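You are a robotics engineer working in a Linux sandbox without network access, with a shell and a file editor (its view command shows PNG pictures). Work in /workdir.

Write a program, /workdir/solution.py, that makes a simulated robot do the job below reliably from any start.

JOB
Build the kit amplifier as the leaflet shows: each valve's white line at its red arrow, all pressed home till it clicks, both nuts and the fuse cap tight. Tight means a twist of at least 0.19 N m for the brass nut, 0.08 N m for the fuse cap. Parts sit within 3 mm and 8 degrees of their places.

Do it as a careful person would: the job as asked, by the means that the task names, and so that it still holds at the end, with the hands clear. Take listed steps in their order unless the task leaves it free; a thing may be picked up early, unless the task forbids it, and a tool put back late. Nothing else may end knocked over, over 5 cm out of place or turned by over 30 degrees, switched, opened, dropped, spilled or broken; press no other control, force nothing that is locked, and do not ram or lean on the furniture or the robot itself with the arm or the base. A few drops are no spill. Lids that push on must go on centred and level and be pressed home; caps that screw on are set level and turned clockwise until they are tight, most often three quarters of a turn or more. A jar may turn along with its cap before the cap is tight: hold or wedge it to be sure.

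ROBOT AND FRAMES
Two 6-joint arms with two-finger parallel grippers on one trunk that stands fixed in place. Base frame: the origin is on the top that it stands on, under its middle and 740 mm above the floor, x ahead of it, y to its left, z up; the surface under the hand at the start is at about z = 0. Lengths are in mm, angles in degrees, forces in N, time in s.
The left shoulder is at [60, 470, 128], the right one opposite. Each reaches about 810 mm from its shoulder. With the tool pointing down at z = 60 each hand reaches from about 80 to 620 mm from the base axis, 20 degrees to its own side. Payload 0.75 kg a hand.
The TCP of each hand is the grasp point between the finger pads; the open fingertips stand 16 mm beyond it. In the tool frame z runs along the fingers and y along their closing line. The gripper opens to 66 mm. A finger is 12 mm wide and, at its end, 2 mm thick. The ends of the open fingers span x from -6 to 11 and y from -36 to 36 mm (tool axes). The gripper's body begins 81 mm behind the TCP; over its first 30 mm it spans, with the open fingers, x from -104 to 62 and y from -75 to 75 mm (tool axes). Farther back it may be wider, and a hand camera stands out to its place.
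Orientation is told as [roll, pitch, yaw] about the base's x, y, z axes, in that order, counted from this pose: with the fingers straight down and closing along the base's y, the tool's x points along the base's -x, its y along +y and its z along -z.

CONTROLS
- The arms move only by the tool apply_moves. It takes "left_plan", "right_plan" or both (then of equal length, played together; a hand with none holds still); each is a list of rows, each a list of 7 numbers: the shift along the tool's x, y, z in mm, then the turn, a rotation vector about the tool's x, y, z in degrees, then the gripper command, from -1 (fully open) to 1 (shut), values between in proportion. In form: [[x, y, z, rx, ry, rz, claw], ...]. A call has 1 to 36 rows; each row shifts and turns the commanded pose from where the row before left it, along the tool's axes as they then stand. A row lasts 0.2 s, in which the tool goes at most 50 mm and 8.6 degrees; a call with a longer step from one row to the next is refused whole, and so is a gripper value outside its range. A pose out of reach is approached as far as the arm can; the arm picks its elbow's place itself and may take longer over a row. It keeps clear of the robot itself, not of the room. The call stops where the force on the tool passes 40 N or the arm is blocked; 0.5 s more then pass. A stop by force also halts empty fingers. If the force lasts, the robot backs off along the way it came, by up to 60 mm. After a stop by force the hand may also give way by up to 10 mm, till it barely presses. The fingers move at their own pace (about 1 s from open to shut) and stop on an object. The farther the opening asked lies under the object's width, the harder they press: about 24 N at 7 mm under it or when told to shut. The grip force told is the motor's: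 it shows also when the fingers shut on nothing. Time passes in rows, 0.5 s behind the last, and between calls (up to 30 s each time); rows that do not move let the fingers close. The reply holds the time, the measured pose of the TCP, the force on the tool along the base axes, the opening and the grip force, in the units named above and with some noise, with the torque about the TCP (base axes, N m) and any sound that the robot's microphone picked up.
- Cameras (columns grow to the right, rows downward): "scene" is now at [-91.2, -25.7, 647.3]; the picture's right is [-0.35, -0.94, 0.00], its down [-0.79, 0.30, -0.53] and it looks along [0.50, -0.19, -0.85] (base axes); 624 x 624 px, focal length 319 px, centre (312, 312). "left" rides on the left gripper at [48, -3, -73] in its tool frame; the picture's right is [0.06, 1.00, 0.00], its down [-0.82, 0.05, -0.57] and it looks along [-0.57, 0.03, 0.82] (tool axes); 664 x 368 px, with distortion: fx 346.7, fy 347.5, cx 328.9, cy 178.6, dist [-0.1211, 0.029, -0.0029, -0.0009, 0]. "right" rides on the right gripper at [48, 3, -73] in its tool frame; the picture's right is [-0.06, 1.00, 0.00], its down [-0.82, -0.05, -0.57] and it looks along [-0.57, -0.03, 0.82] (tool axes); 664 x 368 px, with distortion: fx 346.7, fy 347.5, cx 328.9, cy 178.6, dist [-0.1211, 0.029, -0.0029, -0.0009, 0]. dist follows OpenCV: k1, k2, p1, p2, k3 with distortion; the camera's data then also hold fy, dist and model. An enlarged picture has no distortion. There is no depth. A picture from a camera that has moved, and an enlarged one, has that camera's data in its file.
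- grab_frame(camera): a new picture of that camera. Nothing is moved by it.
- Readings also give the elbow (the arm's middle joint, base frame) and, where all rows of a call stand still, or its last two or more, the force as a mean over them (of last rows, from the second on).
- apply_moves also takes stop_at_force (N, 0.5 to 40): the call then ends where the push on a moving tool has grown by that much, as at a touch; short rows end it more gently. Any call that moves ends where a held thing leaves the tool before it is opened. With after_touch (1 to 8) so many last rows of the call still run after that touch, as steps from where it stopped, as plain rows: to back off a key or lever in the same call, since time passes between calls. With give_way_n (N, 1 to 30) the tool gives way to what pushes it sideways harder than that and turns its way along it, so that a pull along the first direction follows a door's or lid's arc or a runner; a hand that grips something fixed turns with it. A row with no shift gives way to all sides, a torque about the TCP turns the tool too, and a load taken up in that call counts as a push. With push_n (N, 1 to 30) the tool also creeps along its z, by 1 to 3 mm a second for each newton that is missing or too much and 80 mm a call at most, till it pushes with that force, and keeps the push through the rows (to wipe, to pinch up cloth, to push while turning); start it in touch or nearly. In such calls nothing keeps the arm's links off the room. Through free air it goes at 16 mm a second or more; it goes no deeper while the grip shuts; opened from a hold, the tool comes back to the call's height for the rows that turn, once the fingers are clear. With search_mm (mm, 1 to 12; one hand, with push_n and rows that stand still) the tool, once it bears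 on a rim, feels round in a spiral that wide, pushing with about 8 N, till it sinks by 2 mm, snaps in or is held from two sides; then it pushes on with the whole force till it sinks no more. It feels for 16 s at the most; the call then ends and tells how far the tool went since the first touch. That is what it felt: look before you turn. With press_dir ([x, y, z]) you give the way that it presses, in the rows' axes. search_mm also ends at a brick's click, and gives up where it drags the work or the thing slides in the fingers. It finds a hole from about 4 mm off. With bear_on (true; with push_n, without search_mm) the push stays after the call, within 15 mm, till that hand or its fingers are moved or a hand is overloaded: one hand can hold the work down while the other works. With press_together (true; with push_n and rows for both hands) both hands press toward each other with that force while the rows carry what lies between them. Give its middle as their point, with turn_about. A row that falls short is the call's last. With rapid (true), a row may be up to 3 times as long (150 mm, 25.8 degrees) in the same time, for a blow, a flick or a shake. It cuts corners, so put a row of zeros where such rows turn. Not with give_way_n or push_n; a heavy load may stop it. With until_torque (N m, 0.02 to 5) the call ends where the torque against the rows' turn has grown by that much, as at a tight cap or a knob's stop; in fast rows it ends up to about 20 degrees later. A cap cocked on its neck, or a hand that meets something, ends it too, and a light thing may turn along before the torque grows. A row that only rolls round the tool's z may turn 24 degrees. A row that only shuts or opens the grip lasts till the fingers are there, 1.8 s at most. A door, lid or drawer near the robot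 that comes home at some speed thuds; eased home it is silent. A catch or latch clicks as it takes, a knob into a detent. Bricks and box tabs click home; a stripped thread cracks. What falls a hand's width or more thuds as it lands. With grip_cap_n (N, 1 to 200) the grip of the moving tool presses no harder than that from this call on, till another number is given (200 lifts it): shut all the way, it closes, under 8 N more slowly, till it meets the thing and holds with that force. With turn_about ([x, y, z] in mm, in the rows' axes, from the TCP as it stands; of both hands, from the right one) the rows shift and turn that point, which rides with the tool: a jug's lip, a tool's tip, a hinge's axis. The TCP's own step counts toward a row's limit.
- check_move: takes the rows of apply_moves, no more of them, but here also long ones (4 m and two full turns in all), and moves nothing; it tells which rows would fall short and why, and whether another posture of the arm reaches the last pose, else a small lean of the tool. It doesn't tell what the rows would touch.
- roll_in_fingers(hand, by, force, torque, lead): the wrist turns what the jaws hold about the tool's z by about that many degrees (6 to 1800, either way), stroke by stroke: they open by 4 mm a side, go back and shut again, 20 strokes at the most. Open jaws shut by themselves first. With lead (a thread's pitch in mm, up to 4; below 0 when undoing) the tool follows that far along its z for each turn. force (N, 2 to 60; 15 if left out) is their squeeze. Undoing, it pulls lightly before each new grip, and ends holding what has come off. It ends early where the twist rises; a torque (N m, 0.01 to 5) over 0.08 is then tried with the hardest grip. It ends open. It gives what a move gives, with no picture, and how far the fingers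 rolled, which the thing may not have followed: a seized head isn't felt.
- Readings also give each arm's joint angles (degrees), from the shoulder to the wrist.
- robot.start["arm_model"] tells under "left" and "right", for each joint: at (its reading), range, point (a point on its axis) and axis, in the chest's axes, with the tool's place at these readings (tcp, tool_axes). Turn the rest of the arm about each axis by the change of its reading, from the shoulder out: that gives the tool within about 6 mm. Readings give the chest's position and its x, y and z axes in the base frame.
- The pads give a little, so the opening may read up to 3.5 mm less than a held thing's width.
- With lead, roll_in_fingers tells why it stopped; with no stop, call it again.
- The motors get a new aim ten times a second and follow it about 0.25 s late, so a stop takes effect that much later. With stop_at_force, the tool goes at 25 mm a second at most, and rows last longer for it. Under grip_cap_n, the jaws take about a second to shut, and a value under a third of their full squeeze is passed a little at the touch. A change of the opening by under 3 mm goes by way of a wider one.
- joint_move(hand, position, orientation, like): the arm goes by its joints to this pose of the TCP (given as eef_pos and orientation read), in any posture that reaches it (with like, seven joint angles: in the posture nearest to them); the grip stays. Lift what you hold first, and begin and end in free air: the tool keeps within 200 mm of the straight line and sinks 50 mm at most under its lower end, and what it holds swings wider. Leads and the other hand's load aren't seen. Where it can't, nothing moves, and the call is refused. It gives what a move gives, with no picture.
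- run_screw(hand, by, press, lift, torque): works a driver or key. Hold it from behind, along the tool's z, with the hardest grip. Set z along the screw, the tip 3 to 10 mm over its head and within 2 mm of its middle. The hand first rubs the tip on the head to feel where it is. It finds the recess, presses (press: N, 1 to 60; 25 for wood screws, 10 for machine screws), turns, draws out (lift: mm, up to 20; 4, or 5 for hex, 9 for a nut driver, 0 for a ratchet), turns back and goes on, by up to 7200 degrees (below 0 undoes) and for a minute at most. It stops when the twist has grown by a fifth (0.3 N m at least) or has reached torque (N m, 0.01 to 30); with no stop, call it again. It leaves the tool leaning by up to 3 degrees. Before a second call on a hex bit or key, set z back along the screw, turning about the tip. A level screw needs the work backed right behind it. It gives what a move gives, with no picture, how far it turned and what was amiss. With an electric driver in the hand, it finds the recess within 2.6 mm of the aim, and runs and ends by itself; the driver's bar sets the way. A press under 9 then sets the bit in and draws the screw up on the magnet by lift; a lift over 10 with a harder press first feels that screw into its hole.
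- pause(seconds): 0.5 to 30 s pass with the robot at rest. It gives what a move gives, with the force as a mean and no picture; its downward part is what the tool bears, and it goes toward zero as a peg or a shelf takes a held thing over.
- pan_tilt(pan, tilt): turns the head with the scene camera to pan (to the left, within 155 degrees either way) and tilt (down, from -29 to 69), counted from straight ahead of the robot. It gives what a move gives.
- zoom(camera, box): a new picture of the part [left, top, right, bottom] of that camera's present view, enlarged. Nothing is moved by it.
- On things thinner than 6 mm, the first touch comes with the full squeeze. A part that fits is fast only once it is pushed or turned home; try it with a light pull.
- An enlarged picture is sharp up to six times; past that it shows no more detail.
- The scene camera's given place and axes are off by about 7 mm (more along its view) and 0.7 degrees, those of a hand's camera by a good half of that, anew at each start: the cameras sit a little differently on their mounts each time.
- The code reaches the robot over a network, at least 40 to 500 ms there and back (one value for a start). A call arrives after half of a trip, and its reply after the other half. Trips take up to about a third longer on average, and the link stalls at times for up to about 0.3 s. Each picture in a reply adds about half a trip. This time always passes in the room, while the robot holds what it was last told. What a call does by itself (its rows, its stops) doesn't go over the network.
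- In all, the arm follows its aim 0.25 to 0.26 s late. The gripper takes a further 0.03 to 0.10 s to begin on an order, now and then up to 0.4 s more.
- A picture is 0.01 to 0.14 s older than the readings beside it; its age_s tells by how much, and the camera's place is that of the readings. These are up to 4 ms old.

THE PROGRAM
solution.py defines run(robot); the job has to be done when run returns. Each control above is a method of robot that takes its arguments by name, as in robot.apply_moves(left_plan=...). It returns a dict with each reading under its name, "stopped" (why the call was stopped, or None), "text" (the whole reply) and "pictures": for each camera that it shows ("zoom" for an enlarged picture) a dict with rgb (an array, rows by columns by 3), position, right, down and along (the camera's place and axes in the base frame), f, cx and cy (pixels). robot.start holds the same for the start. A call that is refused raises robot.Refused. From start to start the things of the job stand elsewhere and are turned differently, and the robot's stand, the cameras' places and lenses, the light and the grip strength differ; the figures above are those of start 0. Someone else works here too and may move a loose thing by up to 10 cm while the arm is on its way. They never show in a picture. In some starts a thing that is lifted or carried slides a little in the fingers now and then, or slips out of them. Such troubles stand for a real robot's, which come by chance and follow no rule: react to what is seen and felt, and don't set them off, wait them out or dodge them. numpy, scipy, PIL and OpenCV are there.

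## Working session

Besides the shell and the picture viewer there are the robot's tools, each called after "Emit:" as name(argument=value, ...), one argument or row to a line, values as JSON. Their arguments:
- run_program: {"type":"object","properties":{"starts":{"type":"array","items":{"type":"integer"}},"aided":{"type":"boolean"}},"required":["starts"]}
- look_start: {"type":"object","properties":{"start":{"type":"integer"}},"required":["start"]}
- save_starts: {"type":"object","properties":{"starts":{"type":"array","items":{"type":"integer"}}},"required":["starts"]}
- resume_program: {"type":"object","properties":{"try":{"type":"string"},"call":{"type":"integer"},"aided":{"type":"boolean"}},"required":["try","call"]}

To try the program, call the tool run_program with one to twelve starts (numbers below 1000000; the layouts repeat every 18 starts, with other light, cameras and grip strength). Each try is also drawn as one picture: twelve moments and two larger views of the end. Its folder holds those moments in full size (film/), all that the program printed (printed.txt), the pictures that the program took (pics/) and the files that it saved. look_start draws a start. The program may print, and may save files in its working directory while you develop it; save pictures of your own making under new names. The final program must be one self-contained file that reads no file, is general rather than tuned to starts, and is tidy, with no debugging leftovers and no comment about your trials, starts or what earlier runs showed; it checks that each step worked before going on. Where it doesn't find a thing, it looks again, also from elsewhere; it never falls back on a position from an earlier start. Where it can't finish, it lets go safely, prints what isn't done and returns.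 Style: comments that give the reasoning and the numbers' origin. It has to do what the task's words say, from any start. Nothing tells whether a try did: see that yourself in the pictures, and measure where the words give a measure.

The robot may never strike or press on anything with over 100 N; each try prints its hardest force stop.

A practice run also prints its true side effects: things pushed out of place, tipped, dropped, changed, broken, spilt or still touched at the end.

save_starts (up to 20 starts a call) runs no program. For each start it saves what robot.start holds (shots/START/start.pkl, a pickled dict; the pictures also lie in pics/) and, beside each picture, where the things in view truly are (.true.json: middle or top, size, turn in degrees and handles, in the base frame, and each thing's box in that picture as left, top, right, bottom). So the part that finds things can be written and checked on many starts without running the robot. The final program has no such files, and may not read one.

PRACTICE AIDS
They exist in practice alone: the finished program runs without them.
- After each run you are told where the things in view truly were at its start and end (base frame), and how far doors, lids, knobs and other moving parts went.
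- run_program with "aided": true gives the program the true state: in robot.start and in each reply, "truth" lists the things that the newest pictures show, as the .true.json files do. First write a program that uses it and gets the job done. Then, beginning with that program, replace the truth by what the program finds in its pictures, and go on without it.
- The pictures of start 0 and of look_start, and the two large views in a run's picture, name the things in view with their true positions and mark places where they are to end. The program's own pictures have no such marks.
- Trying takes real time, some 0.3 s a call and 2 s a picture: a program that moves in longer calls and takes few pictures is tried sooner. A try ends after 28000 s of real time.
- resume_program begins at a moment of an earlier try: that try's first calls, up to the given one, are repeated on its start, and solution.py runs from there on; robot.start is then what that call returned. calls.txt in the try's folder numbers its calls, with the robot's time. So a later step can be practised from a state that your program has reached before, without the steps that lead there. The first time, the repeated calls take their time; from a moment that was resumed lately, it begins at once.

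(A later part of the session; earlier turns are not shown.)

```bash
cd /workdir && cat src/35_parts.py && cat dev/hooks.py dev/only.py dev/lg.py
```

```text
# ---------------------------------------------------------------------------------------------
# The parts. Each is round about its z axis, which runs from its foot to its top. A valve's white
# line faces its -y and a knob's pointer its +y, so that when seated they have the chassis's axes.
# ---------------------------------------------------------------------------------------------

class Kind:
    """What a kind of part looks like.

    profile: (radius, height) from the foot up. rings: the circles that show as edges.
    opaque: drums (radius, foot, top) that hide what is behind them.
    paints: bands (radius, height, radius, height) with their colour.
    dome: the profile of the mirror inside a valve's top.
    """

    def __init__(self, name, count, profile, rings, opaque, paints, dome=()):
        self.name, self.count, self.paints = name, count, paints
        self.profile = np.array(profile, float)
        self.radius, self.height = self.profile.max(0)
        self.middle, self.outlines = self.height / 2 * EZ, {}
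        spacing = np.clip(self.height / 30, 1.5, 2.5)
        self.opaque = [Solid(shift(z=foot + 0.2), top - foot - 0.4, r - 0.4)
                       for r, foot, top in opaque]
        self.rings = np.vstack([arc(0, 0, z, r, int(6.3 * r / spacing) + 2) for r, z in rings])
        sides, bends = [], []
        for line in filter(len, (profile, dome)):
            line = np.array([(0, line[0][1]), *line, (0, line[-1][1])], float)
            ways = unit(np.diff(line, axis=0))
            sides += [stroke((*a, 0), (*b, 0), int(length(b - a) / spacing + 0.7))[:, [0, 1, 3, 4]]
                      for a, b in zip(line, line[1:]) if b[1] > a[1]]
            for (r, z), below, above in zip(line[1:], ways, ways[1:]):
                if (r, z) not in rings and below[0] * above[1] > below[1] * above[0]:
                    rows = arc(0, 0, z, r, int(6.3 * r / spacing) + 2)
                    normals = [way[1] * unit(rows[:, :3] * (1, 1, 0)) - way[0] * EZ
                               for way in (below, above)]
                    bends.append(np.hstack([rows, *normals]))
        self.sides, self.bends = np.vstack(sides), np.vstack(bends + [np.zeros((0, 12))])
        self.points = np.vstack([arc(0, 0, z, np.interp(z, *self.profile.T[::-1]), 12)[:, :3]
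                                 for z in np.linspace(0, self.height, int(self.height / 7) + 2)])

    def outline(self, eye):
        """The edges seen from a point in the part's frame. Those from 2 degrees and a tenth of
        the distance away are as good, and the part is round, so each is worked out only once."""
        way = eye - self.middle
        key = round(heading((length(way[:2]), way[2])) / 2), round(10 * np.log(length(way)))
        if key not in self.outlines:
            self.outlines[key] = self.edges_from(
                self.middle + put(turn(1, -2 * key[0]), np.exp(key[1] / 10) * EX))
        return moved(turn(2, heading(way)), self.outlines[key])

    def edges_from(self, eye):
        sight = eye - self.bends[:, :3]
        grazed = (sight * self.bends[:, 6:9]).sum(1) * (sight * self.bends[:, 9:]).sum(1) < 0
        edges = [self.rings, self.bends[grazed, :6]]
        # A side is seen edge-on where its normal stands square to the line of sight.
        r, z, outward, upward = self.sides.T
        cosine = (r + outward / upward * (eye[2] - z)) / max(length(eye[:2]), 1e-6)
        for sign in (-1, 1):
            a = np.arctan2(eye[1], eye[0]) + sign * np.arccos(np.clip(cosine, -1, 1))
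            c, s = np.cos(a), np.sin(a)
            edges.append(np.stack([r * c, r * s, z, outward * c, outward * s, upward], 1)
                         [abs(cosine) < 0.97])
        edges = np.vstack(edges)
        # Foreshortened edges keep a fitting share of their samples, spread by the golden ratio.
        share = length(np.cross(edges[:, 3:], unit(eye - edges[:, :3])))
        return unhidden(edges[np.arange(len(edges)) * 0.618 % 1 < share], eye, self.opaque)

    def solid(self, pose):
        return Solid(pose, self.height, self.radius)

    def painted(self, eye):
        """For each paint, points of it that face the eye."""
        for (r0, z0, r1, z1), colour in self.paints:
            points = np.vstack([arc(0, 0, z0 + k * (z1 - z0), r0 + k * (r1 - r0), 24)[:, :3]
                                for k in (0.2, 0.5, 0.8)])
            normals = unit(points * (1, 1, 0)) * (z1 - z0) - EZ * (r1 - r0)
            facing = (unit(normals) * unit(eye - points)).sum(1) > 0.2
            yield unhidden(points[facing], eye, self.opaque), colour


# A colour is a range of log(red / green), log(blue / green) and log(brightness), wide enough for
# sun and shade and for the cameras' colour casts.
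DARK = (-0.35, 0.4), (-0.5, 0.3), (0, 4.2)
SLATE = (-0.2, 0.1), (-0.1, 0.18), (3.2, 4.8)
WHITE = (-0.18, 0.16), (-0.18, 0.12), (4.3, 6)
CREAM = (-0.13, 0.12), (-0.24, 0.02), (4.85, 6)
PALE = (-0.18, 0.3), (-0.45, 0.12), (4.2, 6)
GOLD = (-0.05, 0.33), (-1.15, -0.6), (3.8, 5.6)
COPPER = (0.45, 0.8), (-1.25, -0.45), (3.4, 4.8)
RED = (0.8, 2), (-0.55, 0.3), (2.8, 4.8)
BRICK = (0.45, 2), (-0.4, 0.3), (2.8, 4.8)
BLUE = (-0.8, 0.1), (0.25, 0.8), (3.3, 5.1)
WOOD = (0.05, 0.32), (-0.5, -0.1), (4, 5.4)
PLAIN = SLATE, CREAM, GOLD, BLUE

TRANSFORMER = Kind("transformer", 2, [(27.5, 0), (27.5, 41.5), (25.5, 44)],
                   [(27.5, 0), (27.5, 7.8), (27.5, 14), (26.5, 43), (3.3, 44)], [(27.5, 0, 42)],
                   [((27.5, 16, 27.5, 40), DARK), ((24, 44, 6, 44), SLATE)])
NUT = Kind("brass nut", 2, [(7.8, 0), (7.8, 4), (12.5, 4), (12.5, 13)],
           [(12.5, 4), (12.5, 13), (3, 13)], [(12.5, 4, 13)], [((11.5, 13, 4, 13), GOLD), ((8.5, 4, 11.5, 4), GOLD)])
CAPACITOR = Kind("capacitor", 2, [(8, 0), (8, 8), (14, 8), (14, 58)],
                 [(14, 8), (14, 13.2), (14, 16.4), (14, 58), (11.5, 58)], [(14, 8, 58)],
                 [((14, 20, 14, 55), BLUE), ((10, 58, 1, 58), WHITE)])
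RECTIFIER = Kind("rectifier valve", 1,
                 [(9.3, 0), (9.3, 10), (16, 10), (16, 28.5), (13.5, 28.5), (18.3, 63), (13, 82),
                  (12.7, 94), (10, 98), (3, 102)],
                 [(16, 10), (16, 28.5), (11.6, 38), (11.6, 81.5), (11, 92.5)],
                 [(16, 10, 28.5), (6, 38, 81), (11.6, 81, 82), (11, 92.5, 95.5), (8, 95, 98)],
                 [((16, 12, 16, 27), BRICK)],
                 [(11, 92.5), (9.8, 96), (3.5, 99)])
POWER_VALVE = Kind("power valve", 2,
                   [(9.3, 0), (9.3, 10), (16, 10), (16, 28.3), (14.6, 28.3), (14.6, 83), (12.5, 90),
                    (4, 95)],
                   [(16, 10), (16, 28.3), (11.9, 37), (11.9, 76.3), (11.2, 85.5)],
                   [(16, 10, 28.3), (6, 37, 76), (11.9, 75.8, 76.8), (11.2, 85.5, 88), (8, 88, 91)],
                   [((16, 12, 16, 27), DARK)],
                   [(11.2, 85.5), (9, 89.5), (3, 92)])
SMALL_VALVE = Kind("small valve", 2,
                   [(5.6, 0), (5.6, 7), (10.3, 7), (10.4, 49), (7.5, 54.5), (2, 57)],
                   [(10.3, 7), (10.2, 12), (8.4, 18), (8.4, 44.7), (8.2, 46.8)],
                   [(10.2, 7, 12), (4.5, 18, 44), (8.4, 44.2, 45.2), (8.2, 46.8, 50), (6, 50, 52.5)],
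                   [((10.2, 7.5, 10.2, 11.5), DARK)],
                   [(8.2, 46.8), (7.4, 50.5), (2, 53.7)])
SHIELD = Kind("valve shield", 2, [(14.1, 0), (14.1, 48)],
              [(14.1, 0), (14.1, 10.5), (14.1, 37.7), (14.1, 48), (12, 48)], [(14.1, 0, 48)],
              [((14.1, 12, 14.1, 47), COPPER)])
FUSE = Kind("fuse", 1, [(3.1, 0), (3.1, 32)], [(3.1, 26.3), (3.1, 32), (3.1, 5.5), (3.1, 0)], [(3.1, 0, 32)],
            [((3, 15, 3, 26), WHITE)])
FUSE_CAP = Kind("fuse cap", 1, [(11, 0), (11, 30)], [(11, 0), (11, 30)], [(11, 0, 30)],
                [((11, 3, 11, 27), DARK), ((10, 30, 1, 30), SLATE)])
JEWEL = Kind("lamp lens", 1, [(9, 0), (9, 11), (4, 17)], [(9, 0), (9, 11)], [(9, 0, 11), (6, 11, 14)],
             [((8.5, 11.5, 4, 17), RED), ((9, 1, 9, 10), RED)])
KNOB = Kind("pointer knob", 2, [(14, 0), (13.3, 16.5), (11.5, 18.7)], [(14, 0), (12.5, 17.7)],
            [(13.4, 0, 17)], [((11, 18.7, 2, 18.7), CREAM), ((14, 1, 13.4, 16), PALE)])
KINDS = [TRANSFORMER, NUT, CAPACITOR, RECTIFIER, SMALL_VALVE, SHIELD, POWER_VALVE, FUSE, FUSE_CAP,
         JEWEL, KNOB]
import pickle, time, traceback, sys, os, inspect
np.set_printoptions(precision=1, suppress=True, linewidth=220)
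START=int(os.getcwd().split('start')[-1]) if 'start' in os.path.basename(os.getcwd()) else -1
LOG=open('log.txt','w')
def log(*a): print('%6.1f'%SPY.t,'#%d'%SPY.n,*a,file=LOG,flush=True)
TN={TRANSFORMER:'output transformer',CAPACITOR:'plug-in capacitor'}
class Spy:
    """dev only: logs every call"""
    def __init__(s, robot):
        s._r=robot; s.start=robot.start; s.Refused=robot.Refused; s.log=[]; s.n=0; s.truth=robot.start.get('truth') or []; s.t=0; s.pics=[]; s.bench=None
    def __getattr__(s, name):
        def call(**kw):
            try: r=getattr(s._r,name)(**kw)
            except s.Refused as e: log('REFUSED',name,str(e)[:200]); raise
            s.n+=1; s.t=r.get('t',s.t)
            if r.get('pictures'): s.truth=r.get('truth') or []
            s.log.append(dict(n=s.n,name=name,kw=kw,by=[f.f_code.co_name for f in frames()][:7],r={k:v for k,v in r.items() if k not in('pictures','truth','text')}))
            extra=[l.split('; the commanded')[0] for l in r['text'].split('\n') if not l.startswith(('t:','left_','right_','chest','head pan','left joints','right joints','taken')) and 'it has an f' not in l and l.strip()]
            extra=[l for l in extra if not l.startswith('stops so far')]
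            if extra and name not in('grab_frame','zoom') and 'every row' not in extra[0]: log('      [%s]'%name,' | '.join(extra))
            return r
        return call
def frames():
    f=sys._getframe(2)
    while f: yield f; f=f.f_back
def true_of(kind,near):
    c=[t for t in SPY.truth if t['name']==TN.get(kind,kind.name)]
    t=min(c,key=lambda t:length(np.array(t['centre'])-near),default=None)
    return t if t and length(np.array(t['centre'])-near)<120 else None
def world():
    """true frame -> my frame, by the chassis"""
    c=[t for t in SPY.truth if 'chassis' in t['name']]
    if c: SPY.W=SPY.bench.chassis@inverse(shift(*c[0]['centre'][:2])@turn(2,c[0]['yaw']))
    return getattr(SPY,'W',np.eye(4))
def vs_truth(kind,pose):
    W=world(); c=put(pose,kind.middle); t=true_of(kind,put(inverse(W),c))
    if not t: return 'no truth'
    return 'true-mine %s yaw %.0f tilt %s z %s'%(put(W,t['centre'])-c,wrap(t['yaw']+heading(W[:,0])-heading(pose[:,0])),t.get('tilt'),t.get('foot_top_z'))
def hook(cls,name,before=None,after=None):
    f=getattr(cls,name)
    def g(self,*a,**k):
        x=before(self,*a,**k) if before else None
        r=f(self,*a,**k)
        if after: after(self,r,x,*a,**k)
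        return r
    g.__code__=g.__code__.replace(co_name='_'); setattr(cls,name,g)
def keep_view(b,v,x,pic,cam):
    by=[f.f_code.co_name for f in frames() if f.f_code.co_name not in('_','look','close_look')]
    SPY.pics.append(dict(n=SPY.n,t=SPY.t,p={**{k:q for k,q in pic.items() if k!='rgb'},'png':cv2.imencode('.webp',pic['rgb'],[cv2.IMWRITE_WEBP_QUALITY,95])[1]},cam=cam,pose=v.pose,tag=by[0],by=by[:4],chassis=b.chassis,tool={a.name:(a.pose,a.width) for a in b.arms},truth=SPY.truth,
        parts=[(KINDS.index(p.kind),p.pose,p in b.mounted) for p in b.parts()]))
hook(Bench,'view',after=keep_view)
def looked(h,r,x,part,pose,spread,reach,camera=None):
    v,seen=r; p=SPY.pics[-1]; p.update(kind=KINDS.index(part.kind),guess=pose,spread=spread,seen=seen.pose,score=seen.score)
    d=untwist(inverse(h.arm.pose)@seen.pose@shift(*part.kind.middle))[:3]-untwist(inverse(h.arm.pose)@pose@shift(*part.kind.middle))[:3]
    log('   look',p['tag'],'%.2f'%seen.score,'moved(tool)',d,'turn %.1f'%angle(pose[:3,2],seen.pose[:3,2]),'w',h.arm.width,vs_truth(part.kind,seen.pose))
hook(Handler,'close_look',after=looked)
hook(Bench,'fit_chassis',before=lambda b,*a,**k:b.chassis,after=lambda b,f,x,v,*a,**k:log('   chassis',v.camera,'sup %.2f hits %d'%(f.support,f.hits),untwist(inverse(x)@f.pose),'' if f.sound else 'UNSOUND',a,k.get('learn','')))
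hook(Handler,'pick',before=lambda h,p,g,o:log('PICK',p.kind.name,h.arm.name,'at',p.centre,'lean %.0f'%lean(p.pose),'tilt %.0f'%angle(g[:3,2],-EZ),'open',o,'score %.2f'%p.score))
hook(Handler,'set_down',before=lambda h,p:(log('SET DOWN',p[:3,3]),h.arm.load)[1],after=lambda h,r,p,pose:h.close_look(p,p.pose,ENLARGED*np.array([6,6,.5,.2,.2,.1]),8) if EXTRA else None)
def mounted(h,r,p,place):
    h.bench.parts(); log('   mounted',vs_truth(p.kind,p.pose),'likeness %.2f'%likeness([LASTVIEW[0]],p.kind,p.pose,h.bench.solids(p)))
LASTVIEW=[None]; hook(Bench,'look',after=lambda b,v,x,*a,**k:LASTVIEW.__setitem__(0,v))
hook(Handler,'mount',before=lambda h,pl:(log('MOUNT',pl.kind.name,pl.seat[:2,3]),h.arm.load)[1],after=mounted)
SEAT=[None]
def state(a,tag):
    r=a.reply; n=a.name
    log('    ',tag,untwist(inverse(SEAT[0])@a.pose@a.hold) if a.load and SEAT[0] is not None else '','F',r.get(n+'_mean force',r[n+'_wrist_force']),r[n+'_moment'],'w',a.width,'' if a.synced else 'unsynced')
hook(Handler,'insert',before=lambda h,s,pl:SEAT.__setitem__(0,s),after=lambda h,r,x,s,pl:(log('   inserted',r,h.arm.sounds,'tool lean %.0f'%angle(h.arm.pose[:3,2],-EZ)),SEAT.__setitem__(0,None)))
hook(Handler,'hover',before=lambda h,*a:SPY.n,after=lambda h,r,n,*a:state(h.arm,'hover(%d)'%(SPY.n-n)) if SEAT[0] is not None else None)
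hook(Handler,'lower',after=lambda h,r,x,p,ht,st,touching=True:state(h.arm,'lower %.0f'%ht) if touching else None)
hook(Arm,'press',after=lambda a,r,x,f,*aa,**k:state(a,'press %d %s'%(f,k or '')))
hook(Handler,'find_line',after=lambda h,r,x:log('   line',h.arm.load.marked))
_agreed=agreed_line
def agreed_line(c):
    r=_agreed(c); log('     contrast max %.0f at %d ->'%(np.nanmax(c[-1]),np.nanargmax(c[-1])) if np.isfinite(c[-1]).any() else 'nan',r); return r
hook(Handler,'press_home',before=lambda h,p,g:log('PRESS HOME',p.kind.name,h.arm.name),after=lambda h,r,x,p,g:log('   pressed %.1f'%r,h.arm.sounds))
WINDS=[]
hook(Arm,'wind',after=lambda a,r,x,c:WINDS.append(r))
def stroked(h,r,x,p,g,span,tq):
    log('    stroke from %d gone %d aim %.2f'%(p.turned,r[0],tq),'w %.1f->%.1f'%(x[1],h.arm.width),'g',h.arm.reply[h.arm.name+'_gripper_force'],'drift',(h.arm.pose@inverse(g)-x[0])[:3,3],' '.join('%d'%round(100*w) for w in WINDS)); WINDS.clear()
hook(Handler,'stroke',before=lambda h,p,g,*a:(h.arm.pose@inverse(g),h.arm.width),after=stroked)
hook(Arm,'permits',after=lambda a,r,x,*p:None if r and len(p)==2 else log('    permits',r,'r %.0f z %.0f lean %.0f'%(length((p[-2][:3,3]-a.shoulder)[:2]),p[-2][2,3],angle(p[-2][:3,2],-EZ))))
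hook(Handler,'tighten',before=lambda h,p,g,s,o:log('TIGHTEN',p.kind.name,h.arm.name,'span',s,'open',o,'tilt %.0f'%angle(g[:3,2],-EZ)),after=lambda h,r,x,p,*a:(h.bench.parts(),h.bench.look(h.arm.name),log('   tightened',vs_truth(p.kind,p.pose))) if EXTRA else None)
hook(Bench,'survey',before=lambda b:log('SURVEY'),after=lambda b,r,x:log('   missing',[k.name for k in b.missing()],'racks',len(b.racks),'leaflets',len(b.leaflets),'fallen',[p.kind.name for p in b.loose if not p.upright],'min score %.2f'%min([p.score for p in b.loose]+[1])))
hook(Bench,'search',before=lambda b,k:log('SEARCH',k.name))
hook(Job,'recover',before=lambda j,s:log('RECOVER'))
def _tr(self,*a):
    log('TROUBLE',*a,[f.f_code.co_name for f in frames() if f.f_code.co_name!='_'][:5])
Trouble.__init__=_tr
hook(Bench,'__init__',after=lambda b,r,x,robot:setattr(SPY,'bench',b))
EXTRA=False; ONLY={}
_steps=steps
def steps():
    return [s for i,s in enumerate(_steps()) if i in ONLY.get(START,range(99))]
_run=run
def run(robot):
    global SPY
    SPY=Spy(robot); T=time.time(); C=time.process_time()
    try: _run(SPY)
    except Exception: traceback.print_exc(file=sys.stdout); traceback.print_exc(file=LOG)
    try:
        b=SPY.bench; b.look('scene',put(b.chassis,rectangle(-150,150,-95,95,80,30)[:,:3]),30)
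        for p in b.mounted: log('END',p.kind.name,vs_truth(p.kind,b.chassis@p.seat))
    except Exception: traceback.print_exc(file=LOG)
    pickle.dump(SPY.log,open('calls.pkl','wb')); pickle.dump(SPY.pics,open('pics.pkl','wb')); print('real %.0f cpu %.0f sim %.0f calls %d'%(time.time()-T,time.process_time()-C,SPY.t,SPY.n))
ONLY={9:[0,1],10:[4,5,7,8],12:[7,8,9],11:[7,8]}
"""lg.py RUN [from [to]] [-v]: condensed log"""
import sys,re
a=[x for x in sys.argv[1:] if x!='-v']; v='-v' in sys.argv
lo=int(a[1]) if len(a)>1 else 0; hi=int(a[2]) if len(a)>2 else 10**9
for l in open('/workdir/runs/%s/log.txt'%a[0]):
    m=re.match(r'\s*([\d.]+) #(\d+) (.*)',l)
    if not m: print(l.rstrip()[:200]); continue
    if not lo<=int(m[2])<=hi or re.search(r'\] stops so far[^|]*$',l): continue
    t=re.sub(r' +',' ',m[3]).replace('[ ','[').replace('-0. ','0 ').replace('0. ','0 ').replace(' (False,) False','').replace(' () ','').replace('true-mine','t-m').replace('moved(tool)','mv').replace('[apply_moves] ','')
    if not v:
        if re.match(r' ?(hover|lower|contrast|line True|permits True)',t) or t.startswith(' press') and 'search' not in t and not t.startswith(' pressed'): continue
        c=re.match(r' chassis \w+ sup ([\d.]+)',t)
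        if c and float(c[1])>0.6 and 'UNSOUND' not in t: continue
        if t.startswith(' mounted') : continue
        t=re.sub(r' F \[.*?\] \[.*?\]','',t)
    print('%d #%s %s'%(float(m[1]),m[2],t[:190]))
```

```bash
cd /workdir && cat runs/020_start47/printed.txt | tail -30; python3 dev/lg.py 020_start47 700 2000 | cut -c1-220 | tail -150
```

```text
transformer: the transformer is not where it was seen
small valve: the small valve does not go home
fuse cap: the fuse cap is not where it was seen
fuse cap: the fuse cap is not where it was seen
fuse cap: no hand can get at it
fuse cap: no hand can get at it
fuse cap: no hand can get at it
fuse cap: no hand can get at it
fuse cap: no hand can get at it
fuse cap: no hand can get at it
Not done: fuse cap
Not done: lamp lens
Not done: pointer knob
real 5071 cpu 214 sim 1980 calls 1298
1980 #1214  permits False r 126 z 36 lean 12
1980 #1215  [check_move] right hand would fall short: row 8, 9, 10, 11 (row 8: the arm would meet the robot's body; short by 12.0 mm and 1.0 degrees; no clear posture reaches the last pose from here)
1980 #1215  permits False r 125 z 36 lean 12
1980 #1216  [check_move] right hand would fall short: row 9, 10 (row 9: the arm would meet the robot's body; short by 11.0 mm and 0.0 degrees; another posture of the arm reaches the last pose)
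1980 #1216  permits False r 125 z 36 lean 12
1980 #1217  [check_move] right hand would fall short: row 9, 10 (row 9: the arm would meet the robot's body; short by 19.0 mm and 0.0 degrees; another posture of the arm reaches the last pose)
1980 #1217  permits False r 126 z 36 lean 12
1980 #1217 TROUBLE no hand can get at it ['deliver', 'advance', 'build', 'run', 'run']
1980 #1217 RECOVER
1980 #1217 SURVEY
1980 #1227  missing [] racks 3 leaflets 2 fallen [] min score 0.73
1980 #1228  [check_move] right hand would fall short: row 8, 9, 10, 11 (row 8: the arm would meet the robot's body; short by 6.0 mm and 0.0 degrees; no clear posture reaches the last pose from here; it
1980 #1228  permits False r 127 z 36 lean 0
1980 #1229  [check_move] right hand would fall short: row 8, 9, 10, 11 (row 8: the arm would meet the robot's body; short by 8.0 mm and 0.0 degrees; no clear posture reaches the last pose from here; it
1980 #1229  permits False r 127 z 36 lean 0
1980 #1230  [check_move] right hand would fall short: row 10 (row 10: the arm would meet the robot's body; short by 37.0 mm and 1.0 degrees; another posture of the arm reaches the last pose)
1980 #1230  permits False r 127 z 36 lean 0
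1980 #1231  [check_move] right hand would fall short: row 9, 10 (row 9: the arm would meet the robot's body; short by 11.0 mm and 0.0 degrees; another posture of the arm reaches the last pose)
1980 #1231  permits False r 130 z 36 lean 12
1980 #1232  [check_move] right hand would fall short: row 10 (row 10: the arm would meet the robot's body; short by 34.0 mm and 1.0 degrees; another posture of the arm reaches the last pose)
1980 #1232  permits False r 127 z 36 lean 0
1980 #1233  [check_move] right hand would fall short: row 8, 9, 10, 11 (row 8: the arm would meet the robot's body; short by 12.0 mm and 1.0 degrees; no clear posture reaches the last pose from here; i
1980 #1233  permits False r 127 z 32 lean 0
1980 #1234  [check_move] right hand would fall short: row 9, 10 (row 9: the arm would meet the robot's body; short by 17.0 mm and 0.0 degrees; another posture of the arm reaches the last pose)
1980 #1234  permits False r 130 z 32 lean 12
1980 #1235  [check_move] right hand would fall short: row 9, 10, 11 (row 9: the arm would meet the robot's body; short by 24.0 mm and 1.0 degrees; no clear posture reaches the last pose from here; it d
1980 #1235  permits False r 130 z 36 lean 12
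1980 #1236  [check_move] right hand would fall short: row 8, 9, 10, 11 (row 8: the arm would meet the robot's body; short by 10.0 mm and 0.0 degrees; no clear posture reaches the last pose from here; i
1980 #1236  permits False r 127 z 32 lean 0
1980 #1237  [check_move] right hand would fall short: row 9, 10, 11 (row 9: the arm would meet the robot's body; short by 29.0 mm and 1.0 degrees; no clear posture reaches the last pose from here; it d
1980 #1237  permits False r 129 z 32 lean 12
1980 #1238  [check_move] right hand would fall short: row 9, 10 (row 9: the arm would meet the robot's body; short by 6.0 mm and 0.0 degrees; another posture of the arm reaches the last pose)
1980 #1238  permits False r 127 z 32 lean 0
1980 #1239  [check_move] right hand would fall short: row 9, 10 (row 9: the arm would meet the robot's body; short by 4.0 mm and 0.0 degrees; another posture of the arm reaches the last pose)
1980 #1239  permits False r 127 z 32 lean 0
1980 #1240  [check_move] right hand would fall short: row 10 (row 10: the arm would meet the robot's body; short by 16.0 mm and 0.0 degrees; another posture of the arm reaches the last pose)
1980 #1240  permits False r 130 z 36 lean 12
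1980 #1241  [check_move] right hand would fall short: row 10 (row 10: the arm would meet the robot's body; short by 19.0 mm and 1.0 degrees; another posture of the arm reaches the last pose)
1980 #1241  permits False r 129 z 32 lean 12
1980 #1242  [check_move] right hand would fall short: row 8, 9, 10, 11 (row 8: the arm would meet the robot's body; short by 8.0 mm and 0.0 degrees; no clear posture reaches the last pose from here; it
1980 #1242  permits False r 127 z 36 lean 0
1980 #1243  [check_move] right hand would fall short: row 8, 9, 10 (row 8: the arm would meet the robot's body; short by 9.0 mm and 0.0 degrees; no clear posture reaches the last pose from here; it doe
1980 #1243  permits False r 127 z 36 lean 0
1980 #1244  [check_move] right hand would fall short: row 8, 9, 10, 11 (row 8: the arm would meet the robot's body; short by 12.0 mm and 1.0 degrees; no clear posture reaches the last pose from here; i
1980 #1244  permits False r 127 z 32 lean 0
1980 #1245  [check_move] right hand would fall short: row 8, 9, 10, 11 (row 8: the arm would meet the robot's body; short by 5.0 mm and 0.0 degrees; no clear posture reaches the last pose from here; it
1980 #1245  permits False r 130 z 36 lean 12
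1980 #1246  [check_move] right hand would fall short: row 8, 9, 10, 11 (row 8: the arm would meet the robot's body; short by 9.0 mm and 0.0 degrees; no clear posture reaches the last pose from here; it
1980 #1246  permits False r 129 z 32 lean 12
1980 #1247  [check_move] right hand would fall short: row 8, 9, 10 (row 8: the arm would meet the robot's body; short by 6.0 mm and 0.0 degrees; no clear posture reaches the last pose from here; it doe
1980 #1247  permits False r 130 z 36 lean 12
1980 #1248  [check_move] right hand would fall short: row 8, 9, 10 (row 8: the arm would meet the robot's body; short by 10.0 mm and 0.0 degrees; no clear posture reaches the last pose from here; it do
1980 #1248  permits False r 129 z 32 lean 12
1980 #1249  [check_move] right hand would fall short: row 9, 10 (row 9: the arm would meet the robot's body; short by 10.0 mm and 0.0 degrees; another posture of the arm reaches the last pose)
1980 #1249  permits False r 127 z 36 lean 0
1980 #1250  [check_move] right hand would fall short: row 8, 9, 10 (row 8: the arm would meet the robot's body; short by 9.0 mm and 0.0 degrees; no clear posture reaches the last pose from here)
1980 #1250  permits False r 127 z 36 lean 0
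1980 #1251  [check_move] right hand would fall short: row 9, 10 (row 9: the arm would meet the robot's body; short by 15.0 mm and 0.0 degrees; another posture of the arm reaches the last pose)
1980 #1251  permits False r 127 z 32 lean 0
1980 #1252  [check_move] right hand would fall short: row 10 (row 10: the arm would meet the robot's body; short by 36.0 mm and 1.0 degrees; another posture of the arm reaches the last pose)
1980 #1252  permits False r 129 z 36 lean 12
1980 #1253  [check_move] right hand would fall short: row 9, 10 (row 9: the arm would meet the robot's body; short by 5.0 mm and 0.0 degrees; another posture of the arm reaches the last pose)
1980 #1253  permits False r 129 z 32 lean 12
1980 #1254  [check_move] right hand would fall short: row 9, 10 (row 9: the arm would meet the robot's body; short by 12.0 mm and 0.0 degrees; another posture of the arm reaches the last pose)
1980 #1254  permits False r 126 z 36 lean 12
1980 #1255  [check_move] right hand would fall short: row 8, 9, 10, 11 (row 8: the arm would meet the robot's body; short by 12.0 mm and 1.0 degrees; no clear posture reaches the last pose from here)
1980 #1255  permits False r 125 z 36 lean 12
1980 #1256  [check_move] right hand would fall short: row 9, 10 (row 9: the arm would meet the robot's body; short by 11.0 mm and 0.0 degrees; another posture of the arm reaches the last pose)
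1980 #1256  permits False r 125 z 36 lean 12
1980 #1257  [check_move] right hand would fall short: row 9, 10 (row 9: the arm would meet the robot's body; short by 19.0 mm and 0.0 degrees; another posture of the arm reaches the last pose)
1980 #1257  permits False r 126 z 36 lean 12
1980 #1257 TROUBLE no hand can get at it ['deliver', 'advance', 'build', 'run', 'run']
1980 #1257 RECOVER
1980 #1257 SURVEY
1980 #1267  missing [] racks 3 leaflets 2 fallen [] min score 0.73
1980 #1268  [check_move] right hand would fall short: row 8, 9, 10, 11 (row 8: the arm would meet the robot's body; short by 6.0 mm and 0.0 degrees; no clear posture reaches the last pose from here; it
1980 #1268  permits False r 127 z 36 lean 0
1980 #1269  [check_move] right hand would fall short: row 8, 9, 10, 11 (row 8: the arm would meet the robot's body; short by 8.0 mm and 0.0 degrees; no clear posture reaches the last pose from here; it
1980 #1269  permits False r 127 z 36 lean 0
1980 #1270  [check_move] right hand would fall short: row 10 (row 10: the arm would meet the robot's body; short by 37.0 mm and 1.0 degrees; another posture of the arm reaches the last pose)
1980 #1270  permits False r 127 z 36 lean 0
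1980 #1271  [check_move] right hand would fall short: row 9, 10 (row 9: the arm would meet the robot's body; short by 11.0 mm and 0.0 degrees; another posture of the arm reaches the last pose)
1980 #1271  permits False r 130 z 36 lean 12
1980 #1272  [check_move] right hand would fall short: row 10 (row 10: the arm would meet the robot's body; short by 34.0 mm and 1.0 degrees; another posture of the arm reaches the last pose)
1980 #1272  permits False r 127 z 36 lean 0
1980 #1273  [check_move] right hand would fall short: row 8, 9, 10, 11 (row 8: the arm would meet the robot's body; short by 12.0 mm and 1.0 degrees; no clear posture reaches the last pose from here; i
1980 #1273  permits False r 127 z 32 lean 0
1980 #1274  [check_move] right hand would fall short: row 9, 10 (row 9: the arm would meet the robot's body; short by 17.0 mm and 0.0 degrees; another posture of the arm reaches the last pose)
1980 #1274  permits False r 130 z 32 lean 12
1980 #1275  [check_move] right hand would fall short: row 9, 10, 11 (row 9: the arm would meet the robot's body; short by 24.0 mm and 1.0 degrees; no clear posture reaches the last pose from here; it d
1980 #1275  permits False r 130 z 36 lean 12
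1980 #1276  [check_move] right hand would fall short: row 8, 9, 10, 11 (row 8: the arm would meet the robot's body; short by 10.0 mm and 0.0 degrees; no clear posture reaches the last pose from here; i
1980 #1276  permits False r 127 z 32 lean 0
1980 #1277  [check_move] right hand would fall short: row 9, 10, 11 (row 9: the arm would meet the robot's body; short by 29.0 mm and 1.0 degrees; no clear posture reaches the last pose from here; it d
1980 #1277  permits False r 129 z 32 lean 12
1980 #1278  [check_move] right hand would fall short: row 9, 10 (row 9: the arm would meet the robot's body; short by 6.0 mm and 0.0 degrees; another posture of the arm reaches the last pose)
1980 #1278  permits False r 127 z 32 lean 0
1980 #1279  [check_move] right hand would fall short: row 9, 10 (row 9: the arm would meet the robot's body; short by 4.0 mm and 0.0 degrees; another posture of the arm reaches the last pose)
1980 #1279  permits False r 127 z 32 lean 0
1980 #1280  [check_move] right hand would fall short: row 10 (row 10: the arm would meet the robot's body; short by 16.0 mm and 0.0 degrees; another posture of the arm reaches the last pose)
1980 #1280  permits False r 130 z 36 lean 12
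1980 #1281  [check_move] right hand would fall short: row 10 (row 10: the arm would meet the robot's body; short by 19.0 mm and 1.0 degrees; another posture of the arm reaches the last pose)
1980 #1281  permits False r 129 z 32 lean 12
1980 #1282  [check_move] right hand would fall short: row 8, 9, 10, 11 (row 8: the arm would meet the robot's body; short by 8.0 mm and 0.0 degrees; no clear posture reaches the last pose from here; it
1980 #1282  permits False r 127 z 36 lean 0
1980 #1283  [check_move] right hand would fall short: row 8, 9, 10 (row 8: the arm would meet the robot's body; short by 9.0 mm and 0.0 degrees; no clear posture reaches the last pose from here; it doe
1980 #1283  permits False r 127 z 36 lean 0
1980 #1284  [check_move] right hand would fall short: row 8, 9, 10, 11 (row 8: the arm would meet the robot's body; short by 12.0 mm and 1.0 degrees; no clear posture reaches the last pose from here; i
1980 #1284  permits False r 127 z 32 lean 0
1980 #1285  [check_move] right hand would fall short: row 8, 9, 10, 11 (row 8: the arm would meet the robot's body; short by 5.0 mm and 0.0 degrees; no clear posture reaches the last pose from here; it
1980 #1285  permits False r 130 z 36 lean 12
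1980 #1286  [check_move] right hand would fall short: row 8, 9, 10, 11 (row 8: the arm would meet the robot's body; short by 9.0 mm and 0.0 degrees; no clear posture reaches the last pose from here; it
1980 #1286  permits False r 129 z 32 lean 12
1980 #1287  [check_move] right hand would fall short: row 8, 9, 10 (row 8: the arm would meet the robot's body; short by 6.0 mm and 0.0 degrees; no clear posture reaches the last pose from here; it doe
1980 #1287  permits False r 130 z 36 lean 12
1980 #1288  [check_move] right hand would fall short: row 8, 9, 10 (row 8: the arm would meet the robot's body; short by 10.0 mm and 0.0 degrees; no clear posture reaches the last pose from here; it do
1980 #1288  permits False r 129 z 32 lean 12
1980 #1289  [check_move] right hand would fall short: row 9, 10 (row 9: the arm would meet the robot's body; short by 10.0 mm and 0.0 degrees; another posture of the arm reaches the last pose)
1980 #1289  permits False r 127 z 36 lean 0
1980 #1290  [check_move] right hand would fall short: row 8, 9, 10 (row 8: the arm would meet the robot's body; short by 9.0 mm and 0.0 degrees; no clear posture reaches the last pose from here)
1980 #1290  permits False r 127 z 36 lean 0
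1980 #1291  [check_move] right hand would fall short: row 9, 10 (row 9: the arm would meet the robot's body; short by 15.0 mm and 0.0 degrees; another posture of the arm reaches the last pose)
1980 #1291  permits False r 127 z 32 lean 0
1980 #1292  [check_move] right hand would fall short: row 10 (row 10: the arm would meet the robot's body; short by 36.0 mm and 1.0 degrees; another posture of the arm reaches the last pose)
1980 #1292  permits False r 129 z 36 lean 12
1980 #1293  [check_move] right hand would fall short: row 9, 10 (row 9: the arm would meet the robot's body; short by 5.0 mm and 0.0 degrees; another posture of the arm reaches the last pose)
1980 #1293  permits False r 129 z 32 lean 12
1980 #1294  [check_move] right hand would fall short: row 9, 10 (row 9: the arm would meet the robot's body; short by 12.0 mm and 0.0 degrees; another posture of the arm reaches the last pose)
1980 #1294  permits False r 126 z 36 lean 12
1980 #1295  [check_move] right hand would fall short: row 8, 9, 10, 11 (row 8: the arm would meet the robot's body; short by 12.0 mm and 1.0 degrees; no clear posture reaches the last pose from here)
1980 #1295  permits False r 125 z 36 lean 12
1980 #1296  [check_move] right hand would fall short: row 9, 10 (row 9: the arm would meet the robot's body; short by 11.0 mm and 0.0 degrees; another posture of the arm reaches the last pose)
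1980 #1296  permits False r 125 z 36 lean 12
1980 #1297  [check_move] right hand would fall short: row 9, 10 (row 9: the arm would meet the robot's body; short by 19.0 mm and 0.0 degrees; another posture of the arm reaches the last pose)
1980 #1297  permits False r 126 z 36 lean 12
1980 #1297 TROUBLE no hand can get at it ['deliver', 'advance', 'build', 'run', 'run']
1980 #1298 END transformer t-m [1. 0.2 0 ] yaw 62 tilt 0 z [50.0, 94.0]
1980 #1298 END transformer t-m [-0.3 0.7 0 ] yaw -95 tilt 0 z [50.0, 94.0]
1980 #1298 END brass nut t-m [1. 0.2 -0.3] yaw -5 tilt 0 z [94.0, 107.0]
1980 #1298 END brass nut t-m [-0.3 0.7 -0.3] yaw 39 tilt 0 z [94.0, 107.0]
1980 #1298 END capacitor t-m [0.2 0.8 0.5] yaw -73 tilt 0 z [51.0, 109.0]
1980 #1298 END capacitor t-m [0.5 0.5 0.5] yaw 139 tilt 1 z [51.0, 109.0]
1980 #1298 END rectifier valve t-m [-0.1 1.1 0.5] yaw 0 tilt 0 z [51.0, 153.0]
1980 #1298 END small valve t-m [0.6 0.6 1. ] yaw 2 tilt 0 z [51.0, 108.0]
1980 #1298 END small valve t-m [-0.5 0.5 1. ] yaw 3 tilt 0 z [51.0, 108.0]
1980 #1298 END valve shield t-m [-0.5 0.5 0 ] yaw -161 tilt 0 z [50.0, 98.0]
1980 #1298 END valve shield t-m [0.6 0.6 0 ] yaw -74 tilt 0 z [50.0, 98.0]
1980 #1298 END power valve t-m [0 0.6 1. ] yaw -1 tilt 0 z [51.0, 146.0]
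1980 #1298 END power valve t-m [1.1 0.1 1. ] yaw 0 tilt 0 z [51.0, 146.0]
1980 #1298 END fuse t-m [1.1 0 0 ] yaw -20 tilt 0 z [54.0, 86.0]
```

```bash
cd /workdir && sed -i 's/^    if not v:$/    if "check_move" in t and "-c" not in sys.argv or "permits False" in t and "-c" not in sys.argv: continue\n    if not v:/; s/if x!=.-v.\]/if x not in ("-v","-c")]/' dev/lg.py && python3 dev/lg.py 020_start47 700 1090 | cut -c1-170 | tail -70
```

```text
1588 #846  heard: pop
1588 #846  pressed 0.1 ['snap', 'pop']
1588 #846 PRESS HOME small valve right
1601 #854  heard: pop
1603 #855  pressed 0.2 ['pop']
1603 #855 PRESS HOME capacitor right
1621 #866  pressed 0.3 []
1621 #866 PRESS HOME rectifier valve right
1632 #873  pressed 0.0 []
1632 #873 PRESS HOME small valve right
1644 #880  heard: snap
1648 #882  pressed -0.1 ['snap']
1648 #882 PRESS HOME small valve right
1663 #892  heard: pop
1663 #892  pressed 0.3 ['pop']
1663 #892 PRESS HOME capacitor right
1678 #901  pressed 0.6 []
1678 #901 PRESS HOME rectifier valve right
1695 #912  pressed 0.0 []
1695 #912 PRESS HOME small valve right
1710 #921  pressed 0.0 []
1710 #921 PRESS HOME small valve right
1718 #927  heard: snap
1722 #929  pressed 0.0 ['snap']
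1722 #929 PICK power valve right at [398.9 -336.1 53.5] lean 0 tilt 0 open 47.0 score 0.68
1730 #932  look locate 0.68 mv [1.6 2.8 0 ] turn 0.0 w 47.0 t-m [0.1 0.5 -0.5] yaw -65 tilt 0 z [6.0, 101.0]
1744 #941  look find_line 0.70 mv [-0.1 -0.3 -0.2] turn 0.0 w 28.0 t-m [-0.3 0.8 -0.5] yaw -66 tilt 0 z [191.0, 286.0]
1748 #943  look find_line 0.59 mv [-0.2 0.3 0.1] turn 0.2 w 28.0 t-m [0.2 0.1 0.8] yaw -65 tilt 0 z [190.0, 285.0]
1751 #945  look find_line 0.63 mv [-0.1 0.2 0.2] turn 0.5 w 28.0 t-m [0.6 0.2 0.6] yaw -65 tilt 0 z [190.0, 285.0]
1751 #945 SET DOWN [45. -185. 0.]
1759 #947  look check_hold 0.60 mv [0.3 -0.7 0 ] turn 0.3 w 28.0 t-m [0.5 -0.2 -0.4] yaw 0 tilt 0 z [13.0, 108.0]
1769 #953 PICK power valve right at [46.4 -184.2 47.5] lean 0 tilt 0 open 47.0 score 0.68
1775 #955  look locate 0.67 mv [-0.5 -0.6 0 ] turn 0.0 w 46.9 t-m [0.3 -0.6 0.6] yaw -0 tilt 0 z [0.0, 95.0]
1791 #963  look find_line 0.70 mv [0.9 0.7 0.1] turn 0.2 w 27.6 t-m [-0.4 0.6 0.3] yaw 0 tilt 0 z [190.0, 285.0]
1794 #965  look find_line 0.58 mv [0.7 0.3 0.1] turn 0.1 w 27.6 t-m [-0.3 0.1 0.1] yaw -0 tilt 1 z [191.0, 286.0]
1794 #965 MOUNT power valve [-100 -12.]
1801 #967  look check_hold 0.62 mv [0 -0.1 0 ] turn 0.1 w 27.6 t-m [-0.1 -0.1 0.7] yaw 0 tilt 1 z [72.0, 168.0]
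1811 #973  heard: snap
1811 #973  inserted True ['snap'] tool lean 0
1814 #977  look confirm 0.69 mv [-0.1 0.3 -0.1] turn 0.1 w 46.9 t-m [0.3 0.5 0.9] yaw -1 tilt 0 z [51.0, 146.0]
1814 #977 PICK power valve right at [568.7 -403.8 47.5] lean 0 tilt 0 open 47.0 score 0.60
1819 #979  look locate 0.63 mv [3.6 -1.9 0 ] turn 0.0 w 46.9 t-m [0.2 0.8 0.4] yaw -93 tilt 0 z [0.0, 95.0]
1840 #992  look find_line 0.72 mv [1.2 -1. 0.1] turn 0.2 w 28.2 t-m [-1. 1.3 1. ] yaw -93 tilt 0 z [189.0, 285.0]
1845 #994  look find_line 0.57 mv [1.2 0.6 0.1] turn 0.1 w 28.2 t-m [-0.7 1. 0.5] yaw -94 tilt 1 z [191.0, 287.0]
1848 #996  look find_line 0.60 mv [1.4 0.2 0.1] turn 0.9 w 28.2 t-m [-0.3 0.7 0.5] yaw -94 tilt 0 z [191.0, 287.0]
1848 #996 MOUNT power valve [100 -12.]
1856 #998  look check_hold 0.61 mv [1.9 -0.8 -0.1] turn 0.2 w 28.2 t-m [-0.4 0.5 1.6] yaw 0 tilt 1 z [73.0, 168.0]
1872 #1005  the right tool went since the first touch: [-1.2, -2.8, -10.4] | heard: snap | stopped in row 2 (right hand): it sank and bears again, or is held from two sid
1872 #1005  press 8 {'search_mm': 5} [1.8 -0.2 -1. -0.3 -1.9 0 ] w 28.0 unsynced
1872 #1005  inserted True ['snap'] tool lean 2
1876 #1010  look confirm 0.70 mv [0.2 -0.1 0 ] turn 0.1 w 47.0 t-m [-0.2 0 0.9] yaw -0 tilt 0 z [51.0, 146.0]
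1876 #1010 PICK fuse right at [313.4 -467.7 20 ] lean 0 tilt 0 open 24.0 score 0.66
1883 #1012  look locate 0.60 mv [2.4 1.9 0 ] turn 0.0 w 24.1 t-m [-0.5 0.8 0 ] yaw -90 tilt 0 z [4.0, 36.0]
1892 #1018 MOUNT fuse [115. -68.]
1915 #1030  inserted True [] tool lean 0
1919 #1034  chassis right sup 0.57 hits 48 [-0.1 -0.2 0 0 0 0 ]
1919 #1035  look confirm 0.52 mv [-3. -0.3 0 ] turn 0.4 w 24.5 t-m [4. 1.1 0.1] yaw -20 tilt 0 z [54.0, 86.0]
1919 #1035 PICK fuse cap left at [345.9 414.8 15. ] lean 0 tilt 12 open 40.0 score 0.48
1930 #1038  look locate 0.30 mv [-3.2 9. 0.7] turn 0.0 w 39.4 no truth
1930 #1039 TROUBLE the fuse cap is not where it was seen ['locate', 'pick', 'deliver', 'advance', 'build']
1930 #1039 RECOVER
1930 #1039 SURVEY
1935 #1050  missing [] racks 3 leaflets 2 fallen [] min score 0.53
1935 #1050 PICK fuse cap left at [349. 416.1 15. ] lean 0 tilt 12 open 40.0 score 0.53
1946 #1052  look locate 0.30 mv [-0.5 7.3 0.1] turn 0.0 w 39.4 no truth
1946 #1053 TROUBLE the fuse cap is not where it was seen ['locate', 'pick', 'deliver', 'advance', 'build']
1946 #1053 RECOVER
1946 #1053 SURVEY
1953 #1064  missing ['fuse cap'] racks 3 leaflets 2 fallen [] min score 0.86
1953 #1064 SEARCH fuse cap
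```

```bash
cd /workdir && python3 dev/lg.py 020_start47 690 846 | cut -c1-170; python3 dev/lg.py 020_start47 1064 1135 -c | cut -c1-330 | head -14; grep -m6 "check_move" runs/020_start47/log.txt | cut -c1-400
```

```text
1301 #691  look check_hold 0.50 mv [0.2 -0.2 0 ] turn 0.3 w 19.6 t-m [0.4 0.3 -0.2] yaw 106 tilt 90 z [21.0, 51.0]
1301 #691 SET DOWN [39.7 -169.2 10.4]
1314 #694  look check_hold 0.52 mv [-0.6 0.7 0.1] turn 1.3 w 19.6 t-m [0.4 0.4 0.5] yaw -75 tilt 88 z [10.0, 41.0]
1321 #698 PICK small valve right at [14.1 -153.7 10.4] lean 90 tilt 45 open 39.0 score 0.53
1327 #700  look locate 0.61 mv [-0.1 0.8 -0.6] turn 0.3 w 38.9 t-m [0.5 0.2 0.4] yaw 90 tilt 90 z [-4.0, 25.0]
1335 #706  look check_hold 0.60 mv [-0.4 0.1 -0.1] turn 0.1 w 19.6 t-m [-1.1 1.9 0.2] yaw 97 tilt 90 z [19.0, 49.0]
1343 #708  look find_line 0.62 mv [0.5 3.8 0.6] turn 0.3 w 19.6 t-m [-2.8 1.8 3.7] yaw -50 tilt 0 z [190.0, 248.0]
1348 #710  look find_line 0.62 mv [-1.7 -0.7 -1.9] turn 0.1 w 19.6 t-m [-2.6 1.3 3.5] yaw -50 tilt 1 z [196.0, 254.0]
1354 #712  look find_line 0.00 mv [0 0 0.] turn 0.0 w 19.6 t-m [1.3 -0.2 2.8] yaw -50 tilt 0 z [191.0, 249.0]
1356 #714  look find_line 0.00 mv [0 0 0.] turn 0.0 w 19.6 t-m [0.8 0.8 2.5] yaw -50 tilt 0 z [192.0, 249.0]
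1359 #716  look find_line 0.03 mv [8.1 -3.2 8.1] turn 0.0 w 19.6 t-m [-10.9 -2.2 3.1] yaw -50 tilt 0 z [192.0, 249.0]
1369 #719  look find_line 0.56 mv [-1.5 2.7 -1.3] turn 0.1 w 19.6 t-m [-1.7 2.4 3.2] yaw -50 tilt 0 z [193.0, 250.0]
1372 #721  look find_line 0.53 mv [-1.6 1. -1.9] turn 0.3 w 19.6 t-m [-1.9 1.7 3. ] yaw -50 tilt 1 z [193.0, 251.0]
1372 #721  line False
1372 #721 SET DOWN [45. -245. 0.]
1380 #723  look check_hold 0.67 mv [0.3 -0.5 0.3] turn 0.5 w 19.6 t-m [1. 0.1 3.3] yaw -50 tilt 0 z [17.0, 74.0]
1387 #727 PICK small valve right at [44.8 -244. 28.5] lean 0 tilt 0 open 39.0 score 0.53
1395 #729  look locate 0.68 mv [0.4 0.2 0 ] turn 0.0 w 38.7 t-m [0.6 -0.2 0.7] yaw -50 tilt 0 z [0.0, 57.0]
1408 #737  look find_line 0.60 mv [-0.1 0 0 ] turn 0.0 w 19.8 t-m [0.2 0.8 0.9] yaw -50 tilt 1 z [190.0, 248.0]
1411 #739  look find_line 0.44 mv [-0.7 -0.5 0 ] turn 0.2 w 19.8 t-m [0.9 0.6 0 ] yaw -49 tilt 1 z [191.0, 248.0]
1411 #739 MOUNT small valve [-35. -8.]
1419 #741  look check_hold 0.59 mv [0.6 -0.8 -0.2] turn 0.4 w 19.8 t-m [-0.3 0.8 0.6] yaw 3 tilt 1 z [69.0, 127.0]
1428 #747  heard: snap
1428 #747  inserted True ['snap'] tool lean 1
1431 #751  look confirm 0.57 mv [0.2 0 -0.1] turn 0.3 w 38.5 t-m [-0.7 0.6 0.9] yaw 4 tilt 0 z [51.0, 108.0]
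1431 #751 PICK valve shield right at [436.5 -234.9 24. ] lean 0 tilt 0 open 46.0 score 0.89
1439 #753  look locate 0.63 mv [0.3 3. 0 ] turn 0.0 w 45.5 t-m [0.5 0.3 0 ] yaw -70 tilt 0 z [0.0, 48.0]
1447 #759 MOUNT valve shield [-35. -8.]
1451 #761  look check_hold 0.35 mv [-0.2 -0.4 0.4] turn 0.1 w 26.7 t-m [0.4 0.5 0.1] yaw -70 tilt 0 z [116.0, 164.0]
1468 #771  heard: snap
1468 #771  inserted True ['snap'] tool lean 0
1472 #775  look confirm 0.36 mv [-0.3 0.2 0.8] turn 0.8 w 46.1 t-m [-0.3 0.2 0.8] yaw -161 tilt 0 z [50.0, 98.0]
1472 #775 PRESS HOME small valve right
1485 #783  pressed -0.2 []
1485 #783 PICK valve shield right at [369.8 -197.1 24. ] lean 0 tilt 0 open 46.0 score 0.91
1491 #786  look locate 0.68 mv [-1.4 2.2 0 ] turn 0.0 w 45.5 t-m [-0.1 0.4 0 ] yaw -133 tilt 0 z [0.0, 48.0]
1504 #795 MOUNT valve shield [35. -8.]
1513 #798  look check_hold 0.67 mv [0.1 0.2 0.5] turn 0.1 w 26.5 t-m [0.4 0.9 0.4] yaw -133 tilt 1 z [118.0, 167.0]
1529 #807  heard: snap
1529 #807  inserted True ['snap'] tool lean 0
1532 #811  look confirm 0.40 mv [0.1 0.2 0.8] turn 0.6 w 45.6 t-m [0.4 0.5 0.8] yaw -74 tilt 0 z [50.0, 98.0]
1532 #811 PRESS HOME small valve right
1545 #819  heard: pop
1545 #819  pressed 0.1 ['pop']
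1545 #819 PRESS HOME capacitor right
1558 #827  pressed -0.1 []
1558 #827 PRESS HOME rectifier valve right
1575 #838  pressed 0.1 []
1575 #838 PRESS HOME small valve right
1584 #844  heard: snap
1588 #846  heard: pop
1588 #846  pressed 0.1 ['snap', 'pop']
1588 #846 PRESS HOME small valve right
1953 #1064  missing ['fuse cap'] racks 3 leaflets 2 fallen [] min score 0.86
1953 #1064 SEARCH fuse cap
1970 #1067  [check_move] right hand would fall short: row 9, 10 (row 9: the arm would meet the robot's body; short by 29.0 mm and 1.0 degrees; another posture of the arm reaches the last pose)
1970 #1067  permits False r 127 z 36 lean 0
1970 #1068  [check_move] right hand would fall short: row 8, 9, 10, 11 (row 8: the arm would meet the robot's body; short by 5.0 mm and 0.0 degrees; no clear posture reaches the last pose from here; it
1970 #1068  permits False r 127 z 36 lean 0
1970 #1069  [check_move] right hand would fall short: row 10 (row 10: the arm would meet the robot's body; short by 35.0 mm and 1.0 degrees; another posture of the arm reaches the last pose)
1970 #1069  permits False r 127 z 36 lean 0
1970 #1070  [check_move] right hand would fall short: row 10 (row 10: the arm would meet the robot's body; short by 35.0 mm and 1.0 degrees; another posture of the arm reaches the last pose)
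1970 #1070  permits False r 130 z 36 lean 12
1970 #1071  [check_move] right hand would fall short: row 10 (row 10: the arm would meet the robot's body; short by 32.0 mm and 1.0 degrees; another posture of the arm reaches the last pose)
1970 #1071  permits False r 127 z 36 lean 0
1970 #1072  [check_move] right hand would fall short: row 8, 9, 10, 11 (row 8: the arm would meet the robot's body; short by 9.0 mm and 0.0 degrees; no clear posture reaches the last pose from here; it
1970 #1072  permits False r 127 z 32 lean 0
1970.3 #1067       [check_move] right hand would fall short: row 9, 10 (row 9: the arm would meet the robot's body; short by 29.0 mm and 1.0 degrees; another posture of the arm reaches the last pose)
1970.3 #1068       [check_move] right hand would fall short: row 8, 9, 10, 11 (row 8: the arm would meet the robot's body; short by 5.0 mm and 0.0 degrees; no clear posture reaches the last pose from here; it does with the tool turned by [14.0, -5.0, 0.0] degrees about the base axes)
1970.3 #1069       [check_move] right hand would fall short: row 10 (row 10: the arm would meet the robot's body; short by 35.0 mm and 1.0 degrees; another posture of the arm reaches the last pose)
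1970.3 #1070       [check_move] right hand would fall short: row 10 (row 10: the arm would meet the robot's body; short by 35.0 mm and 1.0 degrees; another posture of the arm reaches the last pose)
1970.3 #1071       [check_move] right hand would fall short: row 10 (row 10: the arm would meet the robot's body; short by 32.0 mm and 1.0 degrees; another posture of the arm reaches the last pose)
1970.3 #1072       [check_move] right hand would fall short: row 8, 9, 10, 11 (row 8: the arm would meet the robot's body; short by 9.0 mm and 0.0 degrees; no clear posture reaches the last pose from here; it does with the tool turned by [14.0, 6.0, -1.0] degrees about the base axes)
```

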